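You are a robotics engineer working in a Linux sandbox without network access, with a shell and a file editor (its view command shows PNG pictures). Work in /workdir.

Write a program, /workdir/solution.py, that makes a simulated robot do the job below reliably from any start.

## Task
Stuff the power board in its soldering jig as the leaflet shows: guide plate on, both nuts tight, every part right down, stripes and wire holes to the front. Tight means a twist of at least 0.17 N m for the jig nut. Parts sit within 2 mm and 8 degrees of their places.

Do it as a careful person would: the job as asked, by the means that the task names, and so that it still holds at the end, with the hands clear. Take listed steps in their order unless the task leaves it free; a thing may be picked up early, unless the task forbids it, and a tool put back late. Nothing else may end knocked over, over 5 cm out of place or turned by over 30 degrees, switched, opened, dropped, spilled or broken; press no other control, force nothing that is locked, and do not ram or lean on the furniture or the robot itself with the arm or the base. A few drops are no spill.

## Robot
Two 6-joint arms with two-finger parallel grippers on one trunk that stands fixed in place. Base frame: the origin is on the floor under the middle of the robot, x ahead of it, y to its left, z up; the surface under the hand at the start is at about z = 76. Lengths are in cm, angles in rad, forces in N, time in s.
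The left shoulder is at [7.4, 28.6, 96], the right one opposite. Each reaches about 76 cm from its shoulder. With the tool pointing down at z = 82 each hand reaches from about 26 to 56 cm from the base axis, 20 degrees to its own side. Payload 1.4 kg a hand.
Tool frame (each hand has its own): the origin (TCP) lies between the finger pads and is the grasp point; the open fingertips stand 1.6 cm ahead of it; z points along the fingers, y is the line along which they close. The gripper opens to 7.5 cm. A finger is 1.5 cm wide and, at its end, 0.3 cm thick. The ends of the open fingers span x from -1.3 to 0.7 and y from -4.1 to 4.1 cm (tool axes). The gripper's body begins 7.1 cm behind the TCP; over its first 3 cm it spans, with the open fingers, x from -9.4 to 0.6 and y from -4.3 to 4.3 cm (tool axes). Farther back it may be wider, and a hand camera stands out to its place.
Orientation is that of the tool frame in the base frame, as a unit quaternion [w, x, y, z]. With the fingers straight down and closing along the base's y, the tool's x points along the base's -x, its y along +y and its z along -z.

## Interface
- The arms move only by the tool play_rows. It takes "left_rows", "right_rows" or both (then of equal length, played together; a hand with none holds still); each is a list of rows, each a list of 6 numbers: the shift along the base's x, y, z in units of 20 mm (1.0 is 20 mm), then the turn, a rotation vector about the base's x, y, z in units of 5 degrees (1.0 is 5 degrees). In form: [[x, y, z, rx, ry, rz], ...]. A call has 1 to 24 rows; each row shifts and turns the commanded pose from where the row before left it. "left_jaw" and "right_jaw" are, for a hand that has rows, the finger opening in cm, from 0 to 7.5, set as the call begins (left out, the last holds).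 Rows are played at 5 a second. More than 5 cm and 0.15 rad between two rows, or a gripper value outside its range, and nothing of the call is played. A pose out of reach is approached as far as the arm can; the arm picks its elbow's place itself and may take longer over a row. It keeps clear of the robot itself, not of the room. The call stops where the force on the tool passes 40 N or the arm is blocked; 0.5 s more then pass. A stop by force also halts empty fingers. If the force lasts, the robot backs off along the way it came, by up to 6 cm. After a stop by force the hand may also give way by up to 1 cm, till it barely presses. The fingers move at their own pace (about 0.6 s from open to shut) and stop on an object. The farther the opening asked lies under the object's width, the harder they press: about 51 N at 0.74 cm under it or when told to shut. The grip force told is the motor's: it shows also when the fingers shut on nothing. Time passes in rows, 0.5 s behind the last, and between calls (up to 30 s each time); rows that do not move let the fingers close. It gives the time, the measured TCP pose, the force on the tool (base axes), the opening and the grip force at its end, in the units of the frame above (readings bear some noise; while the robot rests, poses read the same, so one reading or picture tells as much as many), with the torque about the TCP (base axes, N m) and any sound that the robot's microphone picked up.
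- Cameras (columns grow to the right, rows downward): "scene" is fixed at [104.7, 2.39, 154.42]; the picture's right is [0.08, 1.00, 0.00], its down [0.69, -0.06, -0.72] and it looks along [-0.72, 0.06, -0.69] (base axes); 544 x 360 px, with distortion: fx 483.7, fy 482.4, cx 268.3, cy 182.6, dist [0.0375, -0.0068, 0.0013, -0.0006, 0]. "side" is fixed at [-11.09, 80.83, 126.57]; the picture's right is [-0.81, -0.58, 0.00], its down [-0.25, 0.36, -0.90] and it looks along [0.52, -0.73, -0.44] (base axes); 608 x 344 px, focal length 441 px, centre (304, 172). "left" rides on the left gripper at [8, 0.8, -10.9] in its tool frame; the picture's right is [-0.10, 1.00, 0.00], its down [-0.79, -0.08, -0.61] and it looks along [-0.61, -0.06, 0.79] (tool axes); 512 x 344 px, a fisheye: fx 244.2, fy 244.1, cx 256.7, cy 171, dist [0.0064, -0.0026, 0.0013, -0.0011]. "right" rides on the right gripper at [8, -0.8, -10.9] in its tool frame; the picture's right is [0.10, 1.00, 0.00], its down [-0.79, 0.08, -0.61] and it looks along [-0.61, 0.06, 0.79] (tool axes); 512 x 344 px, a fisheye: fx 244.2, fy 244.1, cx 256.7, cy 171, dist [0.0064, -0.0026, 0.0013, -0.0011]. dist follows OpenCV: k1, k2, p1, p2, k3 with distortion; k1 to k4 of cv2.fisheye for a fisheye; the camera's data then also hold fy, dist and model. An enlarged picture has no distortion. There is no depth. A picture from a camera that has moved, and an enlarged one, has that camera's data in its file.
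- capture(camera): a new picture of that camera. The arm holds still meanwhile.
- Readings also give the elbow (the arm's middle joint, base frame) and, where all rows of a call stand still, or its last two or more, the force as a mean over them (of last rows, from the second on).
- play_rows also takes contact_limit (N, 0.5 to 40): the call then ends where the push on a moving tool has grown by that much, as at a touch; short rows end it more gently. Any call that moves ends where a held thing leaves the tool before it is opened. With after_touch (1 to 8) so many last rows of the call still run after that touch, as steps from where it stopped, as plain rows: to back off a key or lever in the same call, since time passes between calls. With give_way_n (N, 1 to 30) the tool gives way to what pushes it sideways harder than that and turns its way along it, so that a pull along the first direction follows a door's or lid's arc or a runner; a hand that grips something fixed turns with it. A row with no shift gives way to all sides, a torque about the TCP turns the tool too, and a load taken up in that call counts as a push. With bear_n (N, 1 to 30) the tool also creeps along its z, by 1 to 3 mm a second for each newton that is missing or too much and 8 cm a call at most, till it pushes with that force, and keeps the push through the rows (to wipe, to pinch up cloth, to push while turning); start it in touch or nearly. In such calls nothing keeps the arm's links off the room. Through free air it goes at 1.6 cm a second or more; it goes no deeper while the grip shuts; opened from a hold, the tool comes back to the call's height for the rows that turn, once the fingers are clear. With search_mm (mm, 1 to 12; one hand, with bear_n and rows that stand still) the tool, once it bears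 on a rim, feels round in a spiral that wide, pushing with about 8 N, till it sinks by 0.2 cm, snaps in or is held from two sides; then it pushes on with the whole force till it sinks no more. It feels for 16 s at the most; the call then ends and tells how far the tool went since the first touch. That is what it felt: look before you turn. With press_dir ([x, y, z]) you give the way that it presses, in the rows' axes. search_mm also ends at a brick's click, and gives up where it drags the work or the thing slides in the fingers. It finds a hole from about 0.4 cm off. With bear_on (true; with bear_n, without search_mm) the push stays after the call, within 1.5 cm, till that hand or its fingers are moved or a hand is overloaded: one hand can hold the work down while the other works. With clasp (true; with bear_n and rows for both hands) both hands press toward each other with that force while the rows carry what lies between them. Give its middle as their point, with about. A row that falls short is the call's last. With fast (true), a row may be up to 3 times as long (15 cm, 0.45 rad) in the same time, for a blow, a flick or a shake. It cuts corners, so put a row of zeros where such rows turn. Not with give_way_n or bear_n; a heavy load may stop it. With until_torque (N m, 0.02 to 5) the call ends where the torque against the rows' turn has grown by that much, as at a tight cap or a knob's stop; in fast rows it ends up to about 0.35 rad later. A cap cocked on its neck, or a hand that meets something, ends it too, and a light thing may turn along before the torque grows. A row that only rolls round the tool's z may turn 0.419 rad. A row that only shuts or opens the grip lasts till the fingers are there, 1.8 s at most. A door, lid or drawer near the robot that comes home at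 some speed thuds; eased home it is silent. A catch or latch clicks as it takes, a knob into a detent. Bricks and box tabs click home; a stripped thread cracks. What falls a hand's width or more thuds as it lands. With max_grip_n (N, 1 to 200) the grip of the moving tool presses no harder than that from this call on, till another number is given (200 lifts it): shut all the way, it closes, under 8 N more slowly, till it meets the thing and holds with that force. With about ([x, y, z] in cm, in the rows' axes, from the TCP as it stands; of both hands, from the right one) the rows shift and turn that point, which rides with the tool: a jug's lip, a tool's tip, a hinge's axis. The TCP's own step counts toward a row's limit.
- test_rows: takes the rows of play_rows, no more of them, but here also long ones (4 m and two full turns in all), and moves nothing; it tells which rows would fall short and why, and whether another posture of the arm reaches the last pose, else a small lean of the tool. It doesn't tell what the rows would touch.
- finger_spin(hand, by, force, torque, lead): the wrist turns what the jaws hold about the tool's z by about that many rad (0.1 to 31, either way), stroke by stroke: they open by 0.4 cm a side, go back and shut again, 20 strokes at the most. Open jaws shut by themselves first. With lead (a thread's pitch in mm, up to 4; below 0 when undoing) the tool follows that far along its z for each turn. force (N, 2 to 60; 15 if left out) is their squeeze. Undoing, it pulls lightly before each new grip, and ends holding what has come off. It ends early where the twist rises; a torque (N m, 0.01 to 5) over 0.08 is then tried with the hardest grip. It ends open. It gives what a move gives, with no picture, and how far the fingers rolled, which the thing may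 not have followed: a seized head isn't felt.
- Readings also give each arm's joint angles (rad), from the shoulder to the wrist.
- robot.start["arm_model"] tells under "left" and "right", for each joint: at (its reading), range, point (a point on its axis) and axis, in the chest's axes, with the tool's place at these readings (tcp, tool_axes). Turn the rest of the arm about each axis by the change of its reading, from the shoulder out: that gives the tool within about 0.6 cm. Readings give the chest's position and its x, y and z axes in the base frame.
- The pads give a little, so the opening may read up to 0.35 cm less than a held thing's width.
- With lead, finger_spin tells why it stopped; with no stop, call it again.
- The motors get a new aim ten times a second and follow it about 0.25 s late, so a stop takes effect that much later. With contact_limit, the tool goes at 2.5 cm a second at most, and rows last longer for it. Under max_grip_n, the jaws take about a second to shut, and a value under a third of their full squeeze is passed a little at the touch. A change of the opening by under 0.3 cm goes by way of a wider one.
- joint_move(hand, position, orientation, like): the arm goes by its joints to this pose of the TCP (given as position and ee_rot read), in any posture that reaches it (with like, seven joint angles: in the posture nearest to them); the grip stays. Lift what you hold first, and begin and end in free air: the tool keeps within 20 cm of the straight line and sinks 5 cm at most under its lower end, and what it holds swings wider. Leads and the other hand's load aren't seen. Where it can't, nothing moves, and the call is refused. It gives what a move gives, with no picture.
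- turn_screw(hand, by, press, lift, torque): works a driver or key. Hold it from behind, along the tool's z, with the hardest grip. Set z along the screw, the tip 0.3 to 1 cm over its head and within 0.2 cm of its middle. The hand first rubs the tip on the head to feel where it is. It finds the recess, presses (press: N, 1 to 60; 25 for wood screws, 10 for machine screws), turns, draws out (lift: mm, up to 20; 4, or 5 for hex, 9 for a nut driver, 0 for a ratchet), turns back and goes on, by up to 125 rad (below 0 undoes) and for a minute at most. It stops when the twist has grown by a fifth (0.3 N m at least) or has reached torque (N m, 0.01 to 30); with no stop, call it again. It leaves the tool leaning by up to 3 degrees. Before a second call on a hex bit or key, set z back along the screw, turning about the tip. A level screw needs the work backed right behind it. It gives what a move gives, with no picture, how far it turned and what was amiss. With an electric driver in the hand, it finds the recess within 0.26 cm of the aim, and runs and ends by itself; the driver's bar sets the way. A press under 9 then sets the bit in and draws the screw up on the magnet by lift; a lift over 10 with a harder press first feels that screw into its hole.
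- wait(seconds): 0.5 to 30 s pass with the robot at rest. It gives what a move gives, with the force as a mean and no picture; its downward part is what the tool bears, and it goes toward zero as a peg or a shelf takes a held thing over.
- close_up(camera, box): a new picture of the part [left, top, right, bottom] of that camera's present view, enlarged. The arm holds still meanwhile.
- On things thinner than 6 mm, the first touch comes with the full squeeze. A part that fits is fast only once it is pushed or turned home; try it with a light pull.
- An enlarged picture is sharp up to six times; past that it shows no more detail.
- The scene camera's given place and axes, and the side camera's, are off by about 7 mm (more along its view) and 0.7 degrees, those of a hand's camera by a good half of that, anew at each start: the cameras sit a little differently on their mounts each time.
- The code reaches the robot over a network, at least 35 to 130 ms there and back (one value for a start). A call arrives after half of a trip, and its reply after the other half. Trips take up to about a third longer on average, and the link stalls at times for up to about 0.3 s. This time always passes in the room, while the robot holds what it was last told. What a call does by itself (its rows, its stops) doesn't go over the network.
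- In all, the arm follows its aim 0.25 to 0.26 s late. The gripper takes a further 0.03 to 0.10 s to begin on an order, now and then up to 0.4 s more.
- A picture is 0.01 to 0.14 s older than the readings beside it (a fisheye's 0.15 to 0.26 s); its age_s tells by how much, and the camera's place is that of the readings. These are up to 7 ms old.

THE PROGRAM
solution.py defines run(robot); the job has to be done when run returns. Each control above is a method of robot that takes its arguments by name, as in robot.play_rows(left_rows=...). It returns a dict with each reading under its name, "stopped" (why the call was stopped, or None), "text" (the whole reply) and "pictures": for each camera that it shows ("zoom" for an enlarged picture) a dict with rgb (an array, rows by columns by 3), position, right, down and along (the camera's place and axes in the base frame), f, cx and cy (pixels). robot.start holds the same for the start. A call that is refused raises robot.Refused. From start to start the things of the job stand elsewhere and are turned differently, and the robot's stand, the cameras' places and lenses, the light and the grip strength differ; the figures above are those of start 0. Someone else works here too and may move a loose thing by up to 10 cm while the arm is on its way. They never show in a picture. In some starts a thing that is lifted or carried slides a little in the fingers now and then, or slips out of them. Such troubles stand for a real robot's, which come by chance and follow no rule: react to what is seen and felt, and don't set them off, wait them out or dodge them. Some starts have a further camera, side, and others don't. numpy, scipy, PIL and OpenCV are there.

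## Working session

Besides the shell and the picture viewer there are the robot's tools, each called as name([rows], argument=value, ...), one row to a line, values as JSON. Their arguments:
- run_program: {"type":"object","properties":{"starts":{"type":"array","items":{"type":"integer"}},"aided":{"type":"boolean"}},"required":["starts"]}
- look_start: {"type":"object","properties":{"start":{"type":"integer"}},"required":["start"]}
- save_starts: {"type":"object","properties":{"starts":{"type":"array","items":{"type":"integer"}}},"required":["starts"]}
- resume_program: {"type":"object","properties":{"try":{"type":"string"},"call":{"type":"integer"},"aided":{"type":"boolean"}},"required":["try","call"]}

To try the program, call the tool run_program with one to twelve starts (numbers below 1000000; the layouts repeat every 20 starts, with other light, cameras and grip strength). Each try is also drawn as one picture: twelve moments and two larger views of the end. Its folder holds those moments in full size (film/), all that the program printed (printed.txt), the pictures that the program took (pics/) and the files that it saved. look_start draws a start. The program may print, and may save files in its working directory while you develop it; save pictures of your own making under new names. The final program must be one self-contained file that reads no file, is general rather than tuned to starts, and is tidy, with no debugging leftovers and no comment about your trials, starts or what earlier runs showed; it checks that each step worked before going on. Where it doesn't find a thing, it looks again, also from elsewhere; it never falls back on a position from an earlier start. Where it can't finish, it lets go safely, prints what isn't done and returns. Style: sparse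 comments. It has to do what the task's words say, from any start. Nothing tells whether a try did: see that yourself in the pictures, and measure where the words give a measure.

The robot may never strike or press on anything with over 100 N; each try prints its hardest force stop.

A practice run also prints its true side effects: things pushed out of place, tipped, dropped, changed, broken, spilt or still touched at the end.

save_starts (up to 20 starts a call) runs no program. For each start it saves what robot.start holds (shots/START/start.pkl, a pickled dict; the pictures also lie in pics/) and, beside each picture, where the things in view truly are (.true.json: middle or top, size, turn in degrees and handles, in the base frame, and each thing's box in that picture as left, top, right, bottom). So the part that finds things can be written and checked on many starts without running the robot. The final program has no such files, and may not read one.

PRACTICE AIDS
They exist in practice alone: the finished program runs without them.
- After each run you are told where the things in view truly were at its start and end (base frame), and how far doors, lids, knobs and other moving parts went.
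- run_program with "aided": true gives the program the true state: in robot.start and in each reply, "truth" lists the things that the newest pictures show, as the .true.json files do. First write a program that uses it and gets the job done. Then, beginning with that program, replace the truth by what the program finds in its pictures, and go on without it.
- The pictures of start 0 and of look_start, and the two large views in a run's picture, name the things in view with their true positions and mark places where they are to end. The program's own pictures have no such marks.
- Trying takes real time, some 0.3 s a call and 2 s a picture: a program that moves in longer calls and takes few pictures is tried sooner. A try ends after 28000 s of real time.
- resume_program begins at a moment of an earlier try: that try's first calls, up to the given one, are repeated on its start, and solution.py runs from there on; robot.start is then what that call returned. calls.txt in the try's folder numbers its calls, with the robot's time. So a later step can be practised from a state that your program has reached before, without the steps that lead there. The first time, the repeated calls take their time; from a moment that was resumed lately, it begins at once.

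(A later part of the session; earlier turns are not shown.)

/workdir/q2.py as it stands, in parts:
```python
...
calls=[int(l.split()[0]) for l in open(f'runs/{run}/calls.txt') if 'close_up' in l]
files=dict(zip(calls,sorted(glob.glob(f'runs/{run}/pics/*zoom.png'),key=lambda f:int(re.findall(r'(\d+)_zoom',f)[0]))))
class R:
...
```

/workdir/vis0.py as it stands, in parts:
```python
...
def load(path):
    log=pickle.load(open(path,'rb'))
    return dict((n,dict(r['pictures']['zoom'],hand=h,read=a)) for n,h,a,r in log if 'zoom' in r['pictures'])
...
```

View /workdir/v/a.png

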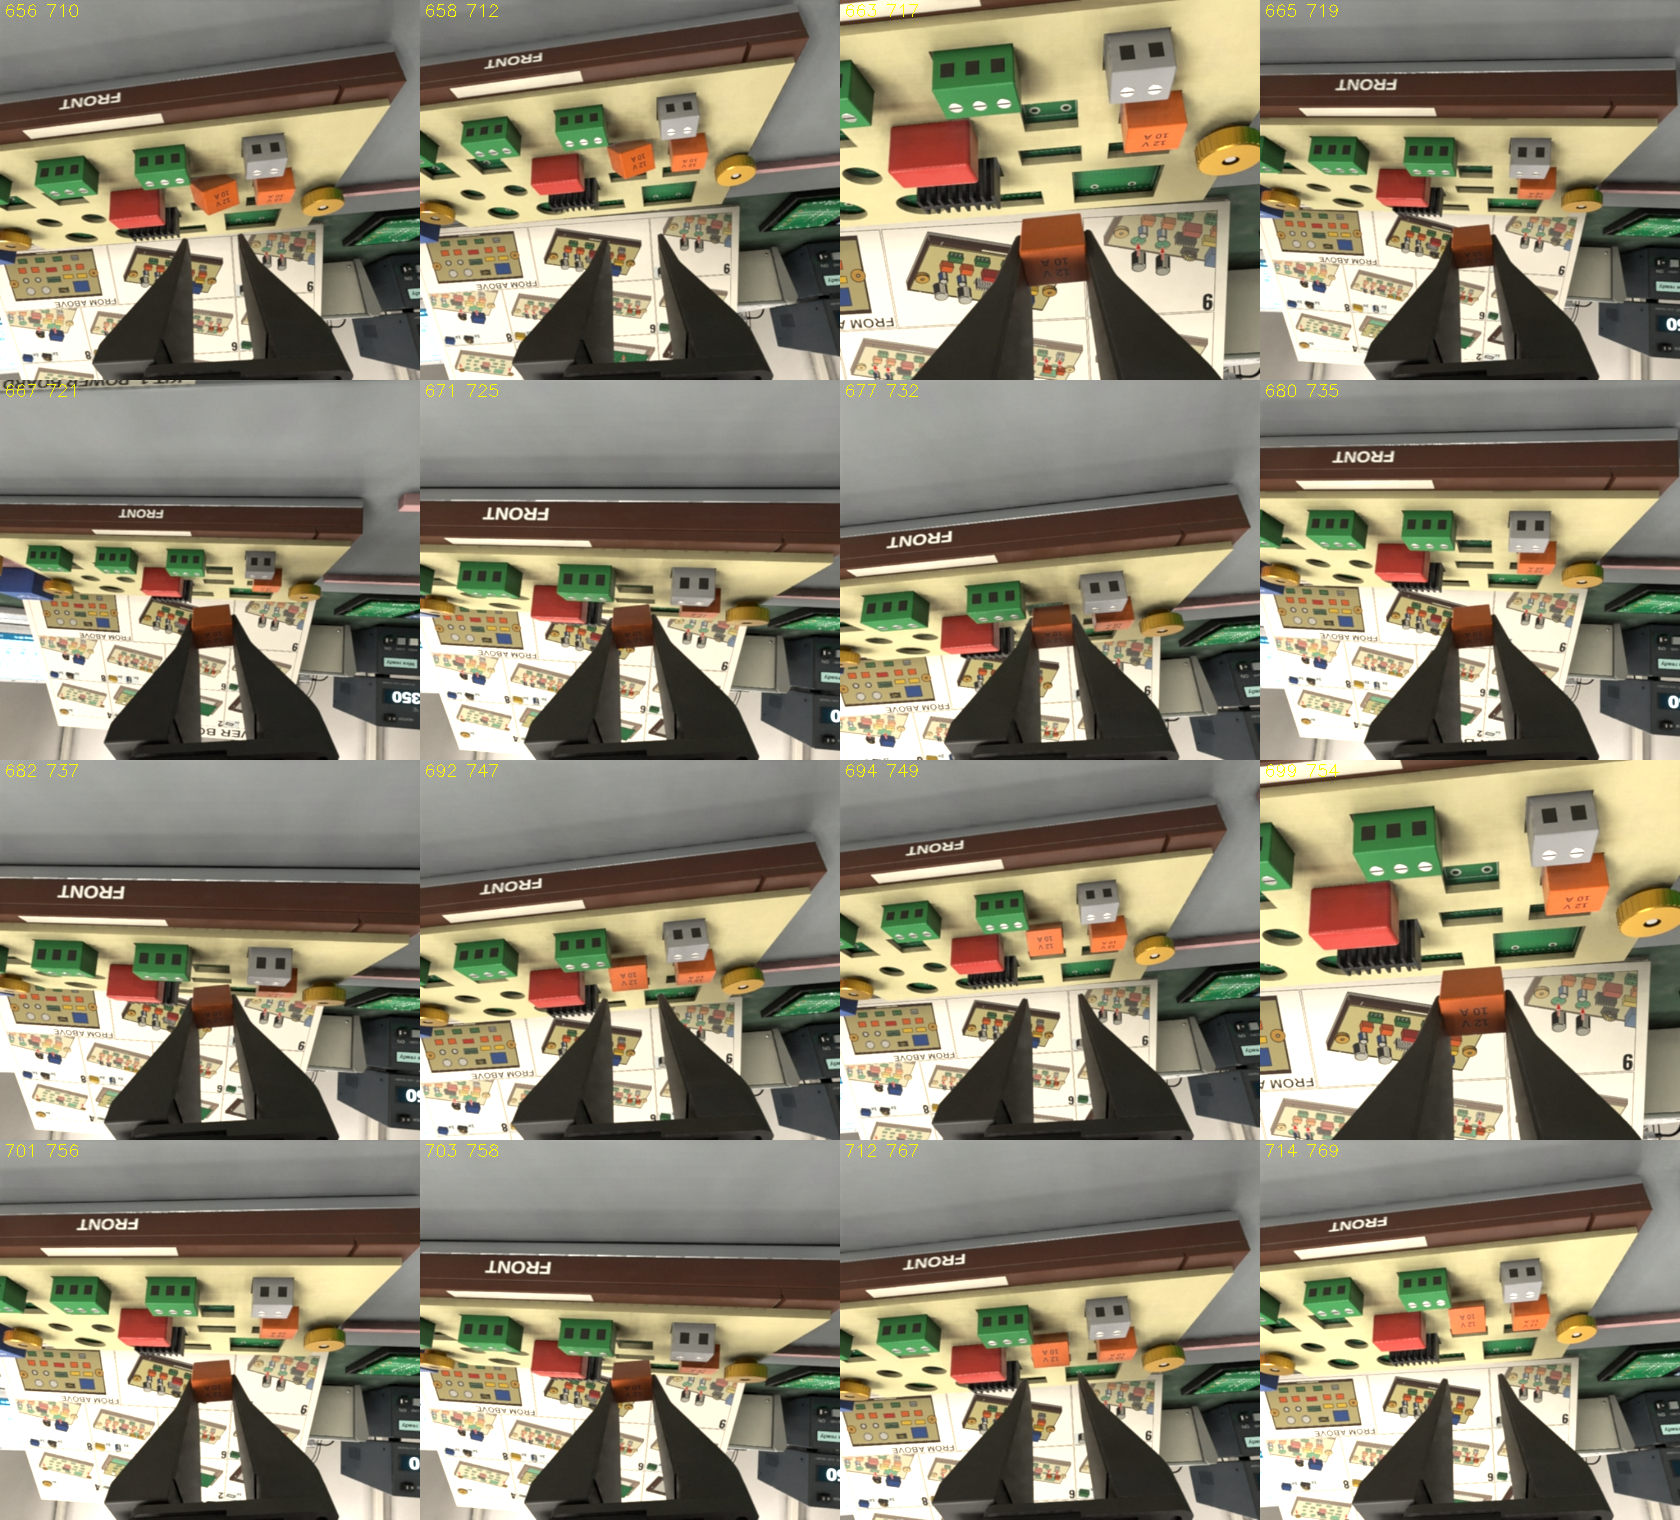

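```bash
cd /workdir; cat > q4.py <<'E'
import glob,cv2,re,numpy as np
ims=[]
for s in range(70,82):
    files=sorted(glob.glob(f'runs/037_start{s}/pics/*zoom.png'),key=lambda f:int(re.findall(r'(\d+)_zoom',f)[0]))
    im=cv2.imread(files[-1]); im=cv2.resize(im,(520,470))[:340]; im=np.clip(im*1.3,0,255).astype(np.uint8); cv2.putText(im,str(s),(4,18),0,0.6,(0,255,255),2); ims.append(im)
cv2.imwrite('v/a.png',np.vstack([np.hstack(ims[i:i+3]) for i in range(0,12,3)]))
ims=[]
for s in range(70,82):
    f=sorted(glob.glob(f'runs/037_start{s}/film/11_*'))[0]
    im=cv2.imread(f); h,w=im.shape[:2]; im=cv2.resize(im[int(.3*h):int(.9*h),int(.12*w):int(.72*w)],(520,345),interpolation=cv2.INTER_CUBIC); cv2.putText(im,str(s),(4,18),0,0.6,(0,255,255),2); ims.append(im)
cv2.imwrite('v/b.png',np.vstack([np.hstack(ims[i:i+3]) for i in range(0,12,3)]))
E
python q4.py; cat runs/037_start78/pics/769_zoom.json; sed -n 546,627p solution.py; sed -n 208,272p solution.py; sed -n 998,1007p solution.py; sed -n 1135,1175p solution.py; sed -n 145,169p solution.py; sed -n 534,545p solution.py; nproc
```

```text
{"position": [29.84, 14.56, 90.73], "right": [0.0553, 0.9969, 0.0551], "down": [0.2278, -0.0663, 0.9714], "along": [0.9721, -0.0412, -0.2307], "f": 319.5, "cx": 257.6, "cy": 351.9, "age_s": 0.223}class View:
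    """An undistorted picture from a hand's camera. Poses given to it map a thing's axes to the camera's."""

    def __init__(self, picture):
        self.rgb = picture["rgb"]
        self.f = picture["f"]
        self.centre = np.array([picture["cx"], picture["cy"]])
        self.size = np.array(self.rgb.shape[1::-1])
        self.smooth = cv2.GaussianBlur(self.rgb.astype(np.float32), (0, 0), 0.7)
        self.hidden = np.zeros(self.rgb.shape[:2], np.uint8)

    def project(self, T, X):
        Y = apply(T, X)
        return Y[..., :2] / np.maximum(Y[..., 2:], 0.5) * self.f + self.centre

    def hide(self, T, X, margin=3):
        hull = cv2.convexHull(np.clip(self.project(T, X), -5000, 5000).astype(np.int32))
        cv2.fillConvexPoly(self.hidden, hull, 1)
        cv2.polylines(self.hidden, [hull], True, 1, 2 * margin)

    def shows(self, u, margin=3):
        inside = ((u > margin) & (u < self.size - 1 - margin)).all(-1)
        i = np.clip(np.rint(u), 0, self.size - 1).astype(int)
        return inside & (self.hidden[i[..., 1], i[..., 0]] == 0)

    def sample(self, u, image=None):
        u = np.asarray(u, np.float32)
        flat = u.reshape(-1, 2)
        flat = np.resize(flat, (len(flat) // 1024 + 1, 1024, 2))
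        image = self.smooth if image is None else image
        out = cv2.remap(image, flat, None, cv2.INTER_LINEAR, borderMode=cv2.BORDER_REPLICATE)
        return out.reshape((-1,) + image.shape[2:])[:u.size // 2].reshape(u.shape[:-1] + image.shape[2:])

    def normals(self, T, edges):
        u = self.project(T, edges[:, :3])
        t = self.project(T, edges[:, :3] + 0.01 * edges[:, 3:6]) - u
        t /= norm(t, axis=1, keepdims=True) + 1e-9
        return u, np.c_[-t[:, 1], t[:, 0]]

    def find_edges(self, T, edges, reach, colour=None, least=2.0):
        """For each model point, the strongest step in the picture along its normal."""
        u, n = self.normals(T, edges)
        s = np.arange(-reach - 1, reach + 1.01, 0.5)
        t = np.c_[n[:, 1], -n[:, 0]]
        spots = u[:, None, None] + n[:, None, None] * s[:, None, None] + t[:, None, None] * np.array([-1.5, 0, 1.5])[:, None]
        profile = self.sample(spots).mean(2)
        if colour is not None:
            profile = np.where(np.abs(edges[:, 6:, None]) == COLOUR, self.sample(spots, colour).mean(2)[..., None], profile)
        step = profile[:, 2:] - profile[:, :-2]
        power = norm(step, axis=2) * (step.sum(2) * edges[:, 6:] >= 0)
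        s = s[1:-1]
        k = np.arange(len(u))
        i = np.argmax((power * np.exp(-0.5 * (s / reach) ** 2))[:, 1:-1], axis=1) + 1
        for _ in range(2):
            i = np.clip(i + (power[k, i + 1] > power[k, i]) - (power[k, i - 1] > power[k, i]), 1, len(s) - 2)
        a, b, c = power[k, i - 1], power[k, i], power[k, i + 1]
        d = s[i] + 0.5 * np.clip(0.5 * (a - c) / np.minimum(a - 2 * b + c, -1e-6), -1, 1)
        seen = self.shows(u)
        found = u + n * d[:, None]
        return found, n, seen, seen & (b > least) & self.shows(found)

    def fit(self, T, model, spread, reaches=(6, 3, 1.5), colour=None, least=2.0, prior=None):
        """Moves T till the model's edges lie on the picture's. Returns it with the share of points that agree."""
        prior = T if prior is None else prior
        weight = 1 / np.maximum(np.asarray(spread, float), 1e-6)
        for reach in reaches:
            edges = model(inv(T)[:3, 3]) if callable(model) else model
            found, n, seen, good = self.find_edges(T, edges, reach, colour, least)
            X, found, n = edges[good, :3], found[good], n[good]
            for _ in range(4):
                Y = apply(T, X)
                miss = ((Y[:, :2] / Y[:, 2:] * self.f + self.centre - found) * n).sum(1)
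                g = np.c_[n, -(n * Y[:, :2]).sum(1) / Y[:, 2]] * self.f / Y[:, 2:] @ T[:3, :3]
                J = np.c_[g, np.cross(X, g)]
                w = 1 / (1 + (miss / max(0.5, reach / 3)) ** 2) / max(0.7, reach / 3) ** 2
                H = J.T @ (J * w[:, None]) + np.diag(weight ** 2)
                T = T @ nudge(-np.linalg.solve(H, J.T @ (w * miss) + weight ** 2 * gap(prior, T)))
        self.covariance = inv(H)
        self.points = int((np.abs(miss) < 1).sum())
        self.share = self.points / max(seen.sum(), 12)
        return T, self.share

class Large:
    cell, extent, levels, enough = 0.3, 15.5, (0,), 0.2
    hang, place = 3.0, None

    def image(self, view):
        return view.contrast(*self.colours)

    def hide(self, view, T):
        view.hide(T, self.rim[:, :3], 4)
        x, y, w, h, top = self.blocks[0]
        view.hide(T, np.vstack([corners(x, y, w, h, 0), corners(x, y, w, h, top)]))

    def match(self, view, T, slack, level=False):
        """Refines a pose that is within about slack cm of the thing's. Gives None if the thing isn't there."""
        turn = 0.03 * slack + 0.005
        spread = np.r_[[slack] * 3, [0.003 if level else turn] * 2, turn]
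        reach = min(20.0, slack * view.f / max(T[2, 3], 10))
        guesses = [T]
        if reach > 5:
            guesses.append(view.fit(T, self.border, spread, np.geomspace(reach, 4, 4), self.image(view) * 30)[0])
        T, _ = max((view.fit(T, self.edges, spread, (4, 2.5, 1.5, 1.5), view.redness) for T in guesses), key=lambda fit: fit[1])
        T, share = view.fit(T, self.edges, (1, 1, 1, 0.03, 0.03, 0.03) if level else spread, (1.5,), view.redness)
        view.covariance = view.covariance * self.doubt ** 2
        return T if share > 0.6 and view.points > 40 else None

    def match_held(self, view, T, gripped):
        seen = self.match(view, T, 0.5)
        return self.match(view, T, 2.0) if seen is None else seen

    def seek(self, view, centre, radius, yaws):
        """Searches a view for the thing lying level near a point."""
        for height in (0, 1.5, -1.5):
            fits, turns = [], (0, 180)[:1 + (np.ptp(yaws) > 180)]
            for T, turn in itertools.product(view.scan(self, centre + (0, 0, height), radius, yaws)[:1], turns):
                fit = self.match(view, view.world @ T @ pose(R=rz(turn)), 2.0)
                if fit is not None:
                    fits.append((view.points, fit))
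            if fits:
                return self.match(view, max(fits, key=lambda f: f[0])[1], 0.3)
        return None


class Plate(Large):
    name, colours, doubt = "guide plate", ("khaki",), 2
    length, grasp = HANDLE[2], hold((*HANDLE[:2], 2.3), 0)
    openings = [(x, y, SIZES[k][0] + 0.08, SIZES[k][1] + 0.08, k in ROUND) for k in WINDOWS for x, y in WINDOWS[k]]
    openings.append((0.0, 1.2, 3.78, 1.78, False))
    rims = np.vstack([ring(x, y, w / 2, 0, 1) if round_ else outline(x, y, w, h, 0, 1) for x, y, w, h, round_ in openings])
    rim = outline(0, 0, 24.4, 13.4, 0, -1, 0.6)

    def __init__(self):
        self.blocks = [(*HANDLE, 2.2)]

    def edges(self, eye):
        return unblocked(np.vstack([self.rims, lowered(self.rim, 0.4 * facing(self.rim, eye))]), eye, self.blocks)

    def border(self, eye):
        rim = signed(self.rim, -COLOUR)
        return unblocked(np.vstack([signed(self.rims[::2], COLOUR), rim, rim]), eye, self.blocks)

    def stencil(self, x, y):
        holes = np.any([inside(x, y, *o[:4]) for o in self.openings], axis=0)
        return 2.0 * (inside(x, y, 0, 0, 24.4, 13.4) & ~holes) - inside(x, y, 0, 0, 25.4, 14.4)


    def look(self, box=WIDE):
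        view = View(self.robot.close_up(camera=self.side, box=list(box))["pictures"]["zoom"])
        view.world = self.eye @ inv(self.tool)
        if self.grey is not None:
            for way, hull in itertools.product((-1, 1), FINGER_HULLS):
                view.hide(self.eye, (np.array(hull) + (0, self.opening / 2, 0)) * (1, way, 1))
            view.hide(self.eye, GRIPPER_BODY)
            view.balance(self.grey * self.finger_colour(view).mean() / self.grey.mean())
        return view

    def anchor(self, arm, view, slack=0.6, seek=True):
        """Corrects the arm's pose by the jig, or by the guide plate once that is on."""
        T = self.datum.place
        seen = self.datum.match(view, view.world @ T, slack, slack < 0.7) if slack < 2 else None
        if seen is None and seek:
            seen = self.datum.seek(view, T[:3, 3], 2 * slack + 1, yaw_of(T) + np.arange(-12, 13, 3))
        if seen is None or not seek and view.points < 100:
            return False
        place = levelled(inv(view.world) @ seen)
        if arm.calibrated and slack > 2 and apart(place, T) > 1.5:
            self.datum.place = raised(place, T[2, 3] - place[2, 3])
            raise Trouble("the jig has moved")
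        arm.observe(view, seen, T)
        return True

    def calibrate(self, arm, looks=4):
        """Looks at the jig from several sides."""
        done = 0
        for x, y, z, yaw in ((-7, 6, 11, 0), (-6, -3, 9, 0), (-2, 9, 8, -30), (-9, 1, 8, 20), (-3, 4, 13, 0), (-8, 9, 14, 0)):
            self.lookout(arm, *self.datum.place[:3, 3] + (x, arm.way * y, z), arm.way * yaw)
            view = arm.look()
            if arm.load:
                arm.load.hide(view, arm.eye @ arm.local)
            done += self.anchor(arm, view, (5, 1.5, 0.8)[min(done, 2)])
            if done == looks:
                break
        if done < looks / 2:
            raise Trouble("lost sight of the jig")
        arm.calibrated = True

    def hide_nearer(self, view, T):
        """Leaves out of a view the things that stand nearer to the camera than a place."""
        eye = inv(view.world)[:3, 3]
        limit = norm(T[:2, 3] - eye[:2]) - 1
        for piece in self.loose:
            if piece.sure and norm(piece.place[:2, 3] - eye[:2]) < limit and apart(piece.place, T) > 2.5:
                piece.hide(view, view.world @ piece.place)
        for x, y, w, h, top in self.plate.blocks if self.datum is self.plate else ():
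            if norm(apply(self.plate.place, (x, y, 0))[:2] - eye[:2]) < limit:
                view.hide(view.world @ self.plate.place, np.vstack([corners(x, y, w, h, 0), corners(x, y, w, h, top)]), 2)

    return np.vstack([lowered(rim, near * (top - foot))] + sides), rim[near]


# Colours relative to the fingers' grey: red against green, yellow against blue, brightness.
PALETTE = [("grey", (-0.05, -0.07, 0.19)), ("grey", (-0.03, -0.05, 0.28)), ("grey", (-0.04, -0.03, 0.08)),
           ("black", (0.0, 0.0, -0.03)), ("black", (0.0, 0.05, -0.15)), ("black", (0.15, 0.05, -0.1)),
           ("bench", (-0.27, 0.0, 0.06)), ("bench", (-0.2, 0.05, -0.05)),
           ("green", (-0.55, 0.0, 0.15)), ("green", (-0.9, 0.05, 0.1)), ("green", (-0.3, -0.02, 0.22)),
           ("green", (-0.55, 0.2, 0.05)),
           ("khaki", (0.03, 0.25, 0.22)), ("khaki", (0.04, 0.3, 0.12)),
           ("brown", (0.3, 0.2, 0.05)), ("brown", (0.38, 0.3, -0.05)), ("brown", (0.2, 0.12, 0.08)),
           ("pink", (0.18, 0.05, 0.23)), ("pink", (0.25, 0.12, 0.18)),
           ("red", (1.05, 0.55, 0.1)), ("orange", (0.75, 0.73, 0.15)),
           ("yellow", (0.24, 0.75, 0.17)),
           ("blue", (-0.25, -0.65, 0.1)), ("blue", (-0.05, -0.35, 0.03))]

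# The inner edge, tip and outer edge of a finger in tool axes, y measured from its pad.
FINGER = [((-2.29, 0.01, -0.43), (-0.55, 0, 1.6), 10), ((-0.55, 0, 1.6), (0.45, 0, 1.6), 6),
          ((0.48, 0.02, 1.67), (0.55, 0.17, 1.67), 3), ((0.6, 0.305, 1.42), (0.58, 0.84, -1.48), 10)]
FINGER_HULLS = [[(0.65, 0.3, 1.67), (0.5, 0, 1.67), (-0.55, 0, 1.6), (-2.3, 0, -0.4), (0.8, 0.75, -1.5), (0.8, 0, -1.5)],
                [(-2.3, 0, -0.4), (0.8, 0.75, -1.5), (0.8, 0, -1.5), (1.1, 2.6, -5), (1.1, 2.6, -7), (1.1, 0, -7), (-7, 0.2, -6)]]
GRIPPER_BODY = [(x, y, z) for x in (-9, 1.0) for y in (-5.5, 5.5) for z in (-6.9, -9)]
PAD = np.array([-0.2, 0, 1.2])



NUT = Knurled("nut", 0.3, "yellow", "khaki")
PARTS = [Terminal("two-way terminal", 0.68, (-0.41, 0.41), "grey"),
         Terminal("three-way terminal", 0.68, (-0.74, 0, 0.74), "green", "bench"),
         Block("relay", 0.68, "orange", "red"),
         Can("small capacitor", 0.95, 0.587, 0.305, "blue"),
         Block("film capacitor", 0.78, "yellow"),
         Choke("ring choke", 1.3, "orange", "yellow", "red"),
         Block("transformer", 0.9, "blue"),
         Can("large capacitor", 1.1, 1.04, 0.48, "black", "brown", "bench")]


2
```

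View /workdir/v/a.png

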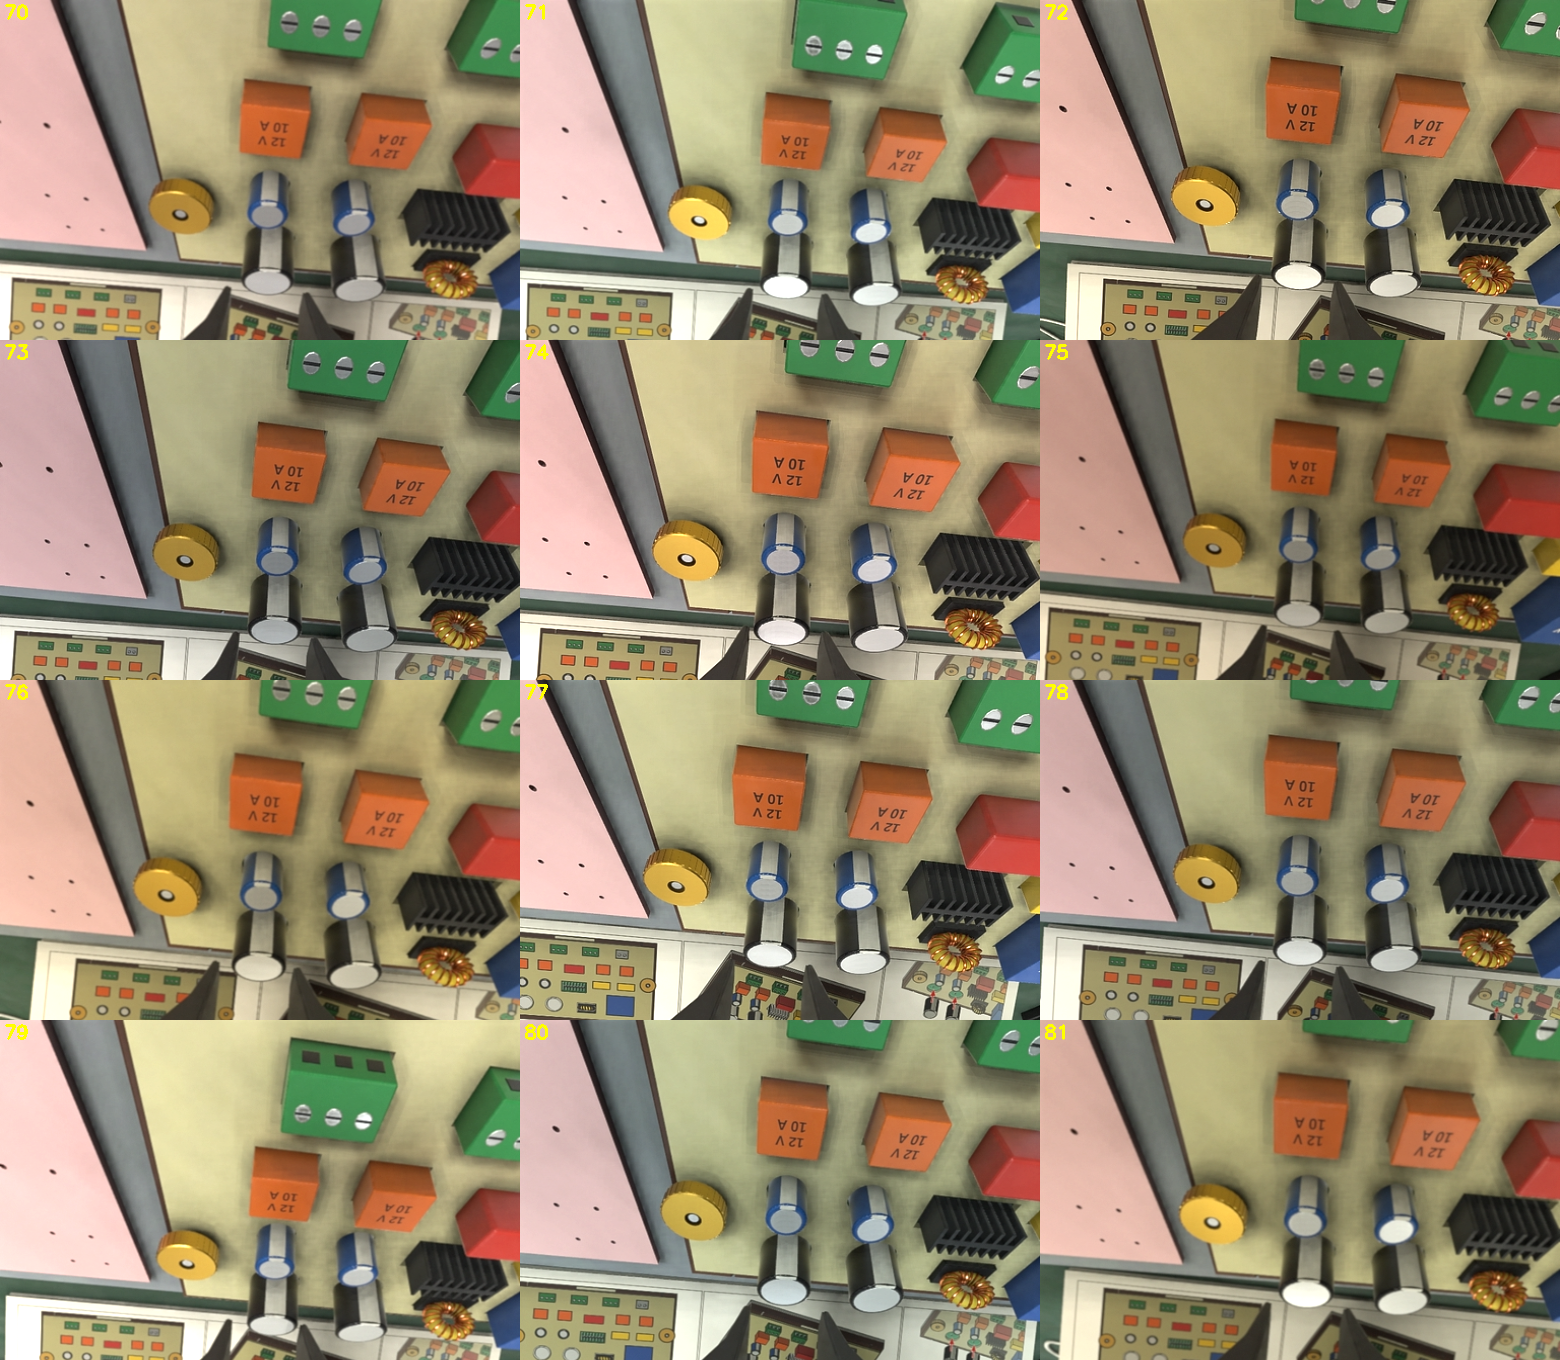

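View /workdir/v/b.png

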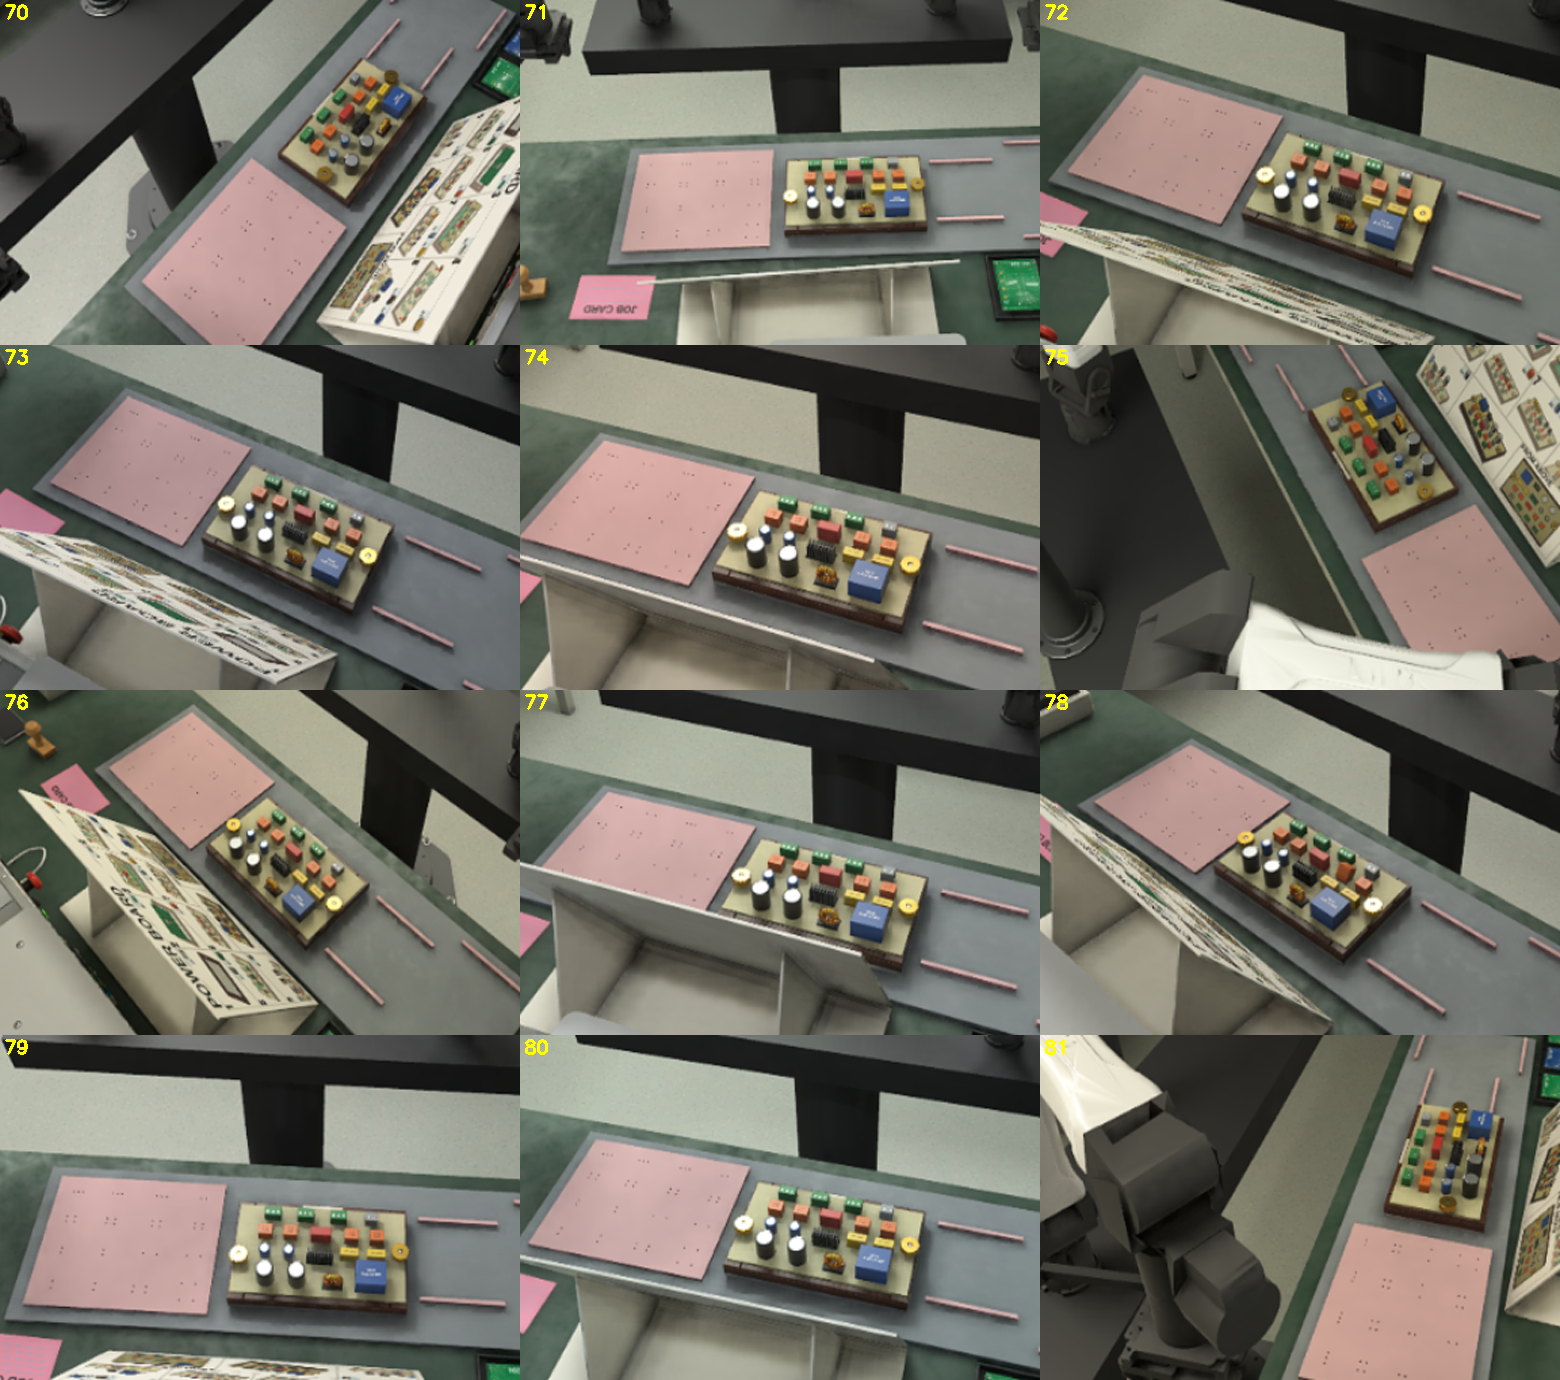

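```bash
cd /workdir; cat > q5.py <<'E'
import glob,cv2,re,json,numpy as np
def cam(f):
    j=json.load(open(f[:-4]+'.json')); return j,np.array([j['right'],j['down'],j['along']]),np.array(j['position'])
ims=[]
P=np.array([[41.3,2.8,80.5],[41.3,17.5,80.5],[46.4,21.5,80.5]])
for s in range(70,82):
    files=sorted(glob.glob(f'runs/037_start{s}/pics/*zoom.png'),key=lambda f:int(re.findall(r'(\d+)_zoom',f)[0]))
    best=None
    for f in files[int(len(files)*0.55):]:
        j,R,p=cam(f); Y=(P-p)@R.T; u=Y[:,:2]/Y[:,2:]*j['f']+(j['cx'],j['cy'])
        m=min(u[:,0].min(),512-u[:,0].max(),u[:,1].min()-20,300-u[:2,1].max())
        sc=min(m,25)*10+np.ptp(u[:,0])*0.5
        if (Y[:,2]>0).all() and (best is None or sc>best[0]): best=(sc,f)
    im=cv2.imread(best[1]); im=cv2.resize(im,(600,540))[:380]; im=np.clip(im*1.3,0,255).astype(np.uint8); cv2.putText(im,str(s),(4,18),0,0.6,(0,255,255),2); ims.append(im)
cv2.imwrite('v/a.png',np.vstack([np.hstack(ims[i:i+3]) for i in range(0,12,3)]))
E
python q5.py; sed -n 628,670p solution.py; sed -n 1031,1046p solution.py; sed -n 184,207p solution.py; grep -n "MIDDLE\b.*=" solution.py | head -3
```

```text
    def balance(self, grey):
        """Sorts the pixels by colour, given how the grey of the fingers looks."""
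        c = self.smooth / (grey / grey.mean()).astype(np.float32)
        self.redness = np.maximum(c[..., 0] - c[..., 1], 0)
        total = c.sum(2) + 10
        self.tint = np.dstack([3 * (c[..., 0] - c[..., 1]) / total,
                               3 * ((c[..., 0] + c[..., 1]) / 2 - c[..., 2]) / total,
                               0.2 * np.log(total / (grey.sum() + 10), dtype=np.float32)])
        tints = np.array([t for _, t in PALETTE], np.float32)
        self.labels = np.argmax(self.tint @ tints.T - (tints ** 2).sum(1) / 2, axis=2)

    def where(self, *colours):
        return np.isin([name for name, _ in PALETTE], colours)[self.labels] & (self.hidden == 0)

    def share_of(self, T, points, *colours):
        """The share of these points in sight that have one of the colours."""
        u = self.project(T, points[:, :3])
        u = np.rint(u[self.shows(u)]).astype(int)
        return self.where(*colours)[u[:, 1], u[:, 0]].sum() / max(len(u), 1)

    def contrast(self, *colours):
        """+1 on these colours, -1 on others, 0 where the view is hidden."""
        return cv2.GaussianBlur(2 * self.where(*colours).astype(np.float32) - (self.hidden == 0), (0, 0), 1.0)

    def scan(self, thing, centre, radius, yaws):
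        """Level poses at the centre's height where the view is like a thing's stencil of +1 and -1, the best first."""
        n, m = int(radius / thing.cell), int(thing.extent / thing.cell)
        grid = np.stack(np.meshgrid(*[np.arange(-n - m, n + m + 1) * thing.cell] * 2), -1)
        X, image, layers = np.dstack([grid, 0 * grid[..., 0]]) + centre, thing.image(self), []
        for level in thing.levels:
            u = self.project(self.world, X + (0, 0, level))
            layers.append(self.sample(u, image) * (self.shows(u) & (apply(self.world, X)[..., 2] > 1)))
        top, scores = cv2.GaussianBlur(np.min(layers, 0).astype(np.float32), (0, 0), 3 * thing.cell), []
        for yaw in yaws:
            local = grid[n:-n, n:-n] @ rz(yaw)[:2, :2]
            form = thing.stencil(local[..., 0], local[..., 1]).astype(np.float32)
            form /= 2 * np.where(form > 0, (form > 0).sum(), (form < 0).sum())
            scores.append(cv2.matchTemplate(top, form, cv2.TM_CCORR))
        best = np.max(scores, 0)
        peaks = np.argwhere((best > thing.enough) & (best == cv2.dilate(best, np.ones((15, 15)))))
        return [pose(X[j + m, i + m], rz(yaws[np.argmax([s[j, i] for s in scores])]))
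                for j, i in sorted(peaks, key=lambda p: -best[tuple(p)])]

    def finger_colour(self, view):
        spots = [(0.8, way * (self.opening / 2 + y), z) for way in (-1, 1) for y in (0.6, 0.8, 1.0) for z in (-2.8, -3.2, -3.6)]
        return np.median(view.sample(view.project(self.eye, spots)), axis=0)


BENCH = 78.0
FAIR = np.array([0.12, 0.12, 0.2, 1.0, 1.0, 1.0])
LEANS = range(12, 52, 3)
STATIONS = [(44, 10, 90.5), (44, 18, 92), (44, 26, 90.5), (38, 13, 90), (37, 27, 91), (44, 35, 91), (50, 20, 91),
            (40, 3, 91), (31, 18, 91), (50, 28, 90)]
# For each attempt at a window: the aim's shift to the back, a round part's turn, and whether to change the leading corner.
ATTEMPTS = [(0, 0, False), (0, 0, False), (0, 0, True), (-0.15, -3, False), (0.15, 3, False), (-0.15, 3, True),
            (0.15, -3, True), (-0.3, 3, False), (0.3, -3, False), (0, 0, False)]
# The wrist's reading in N m that shows a nut to be tight. Friction makes up at most 0.2 of it.
TIGHT = 0.4


# The kit. Each thing's axes: x along its length, -y to its front, z up.

WINDOWS = {
    "two-way terminal": [(-7.2, -5.1)],
    "three-way terminal": [(-2.4, -5.1), (2.4, -5.1), (7.2, -5.1)],
    "relay": [(-8.0, -2.2), (-4.4, -2.2), (4.4, -2.2), (8.0, -2.2)],
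    "small capacitor": [(4.4, 1.0), (7.8, 1.0)],
    "film capacitor": [(-8.0, 0.6), (-4.2, 0.6)],
    "ring choke": [(-2.0, 4.8)],
    "transformer": [(-7.2, 4.0)],
    "large capacitor": [(3.0, 4.5), (7.4, 4.5)],
}
SIZES = {"two-way terminal": (1.8, 1.4, 2.1), "three-way terminal": (2.4, 1.4, 2.1), "relay": (2.0, 1.6, 2.1),
         "small capacitor": (1.6, 1.6, 2.5), "film capacitor": (2.6, 1.2, 2.2), "ring choke": (2.8, 1.6, 3.3),
         "transformer": (4.2, 3.5, 3.1), "large capacitor": (2.5, 2.5, 3.5), "nut": (2.4, 2.4, 0.8)}
ROUND = ("small capacitor", "large capacitor")
STUDS, PITCH = [(11.4, 1.8), (-11.4, 0.0)], 0.1
SINK = (0.0, 1.2, 3.4, 1.4)
HANDLE = (0.0, -2.0, 3.0, 1.4)
# Heights above the guide plate's top, once that is on.
BOARD_TOP, FOAM_TOP, MAT_TOP, TIGHT_NUT_TOP = -0.7, -2.2, -2.7, 1.36


427:    MIDDLE, CORE, WINDING = np.array([0, 0, -1.4]), 0.75, 0.45
744:    WIDE, MIDDLE, NEAR = [76, 0, 436, 300], [116, 0, 396, 250], [156, 30, 356, 230]
1216:    def sight_large(self, arm, thing, box=Arm.MIDDLE, leeway=1.5):
```

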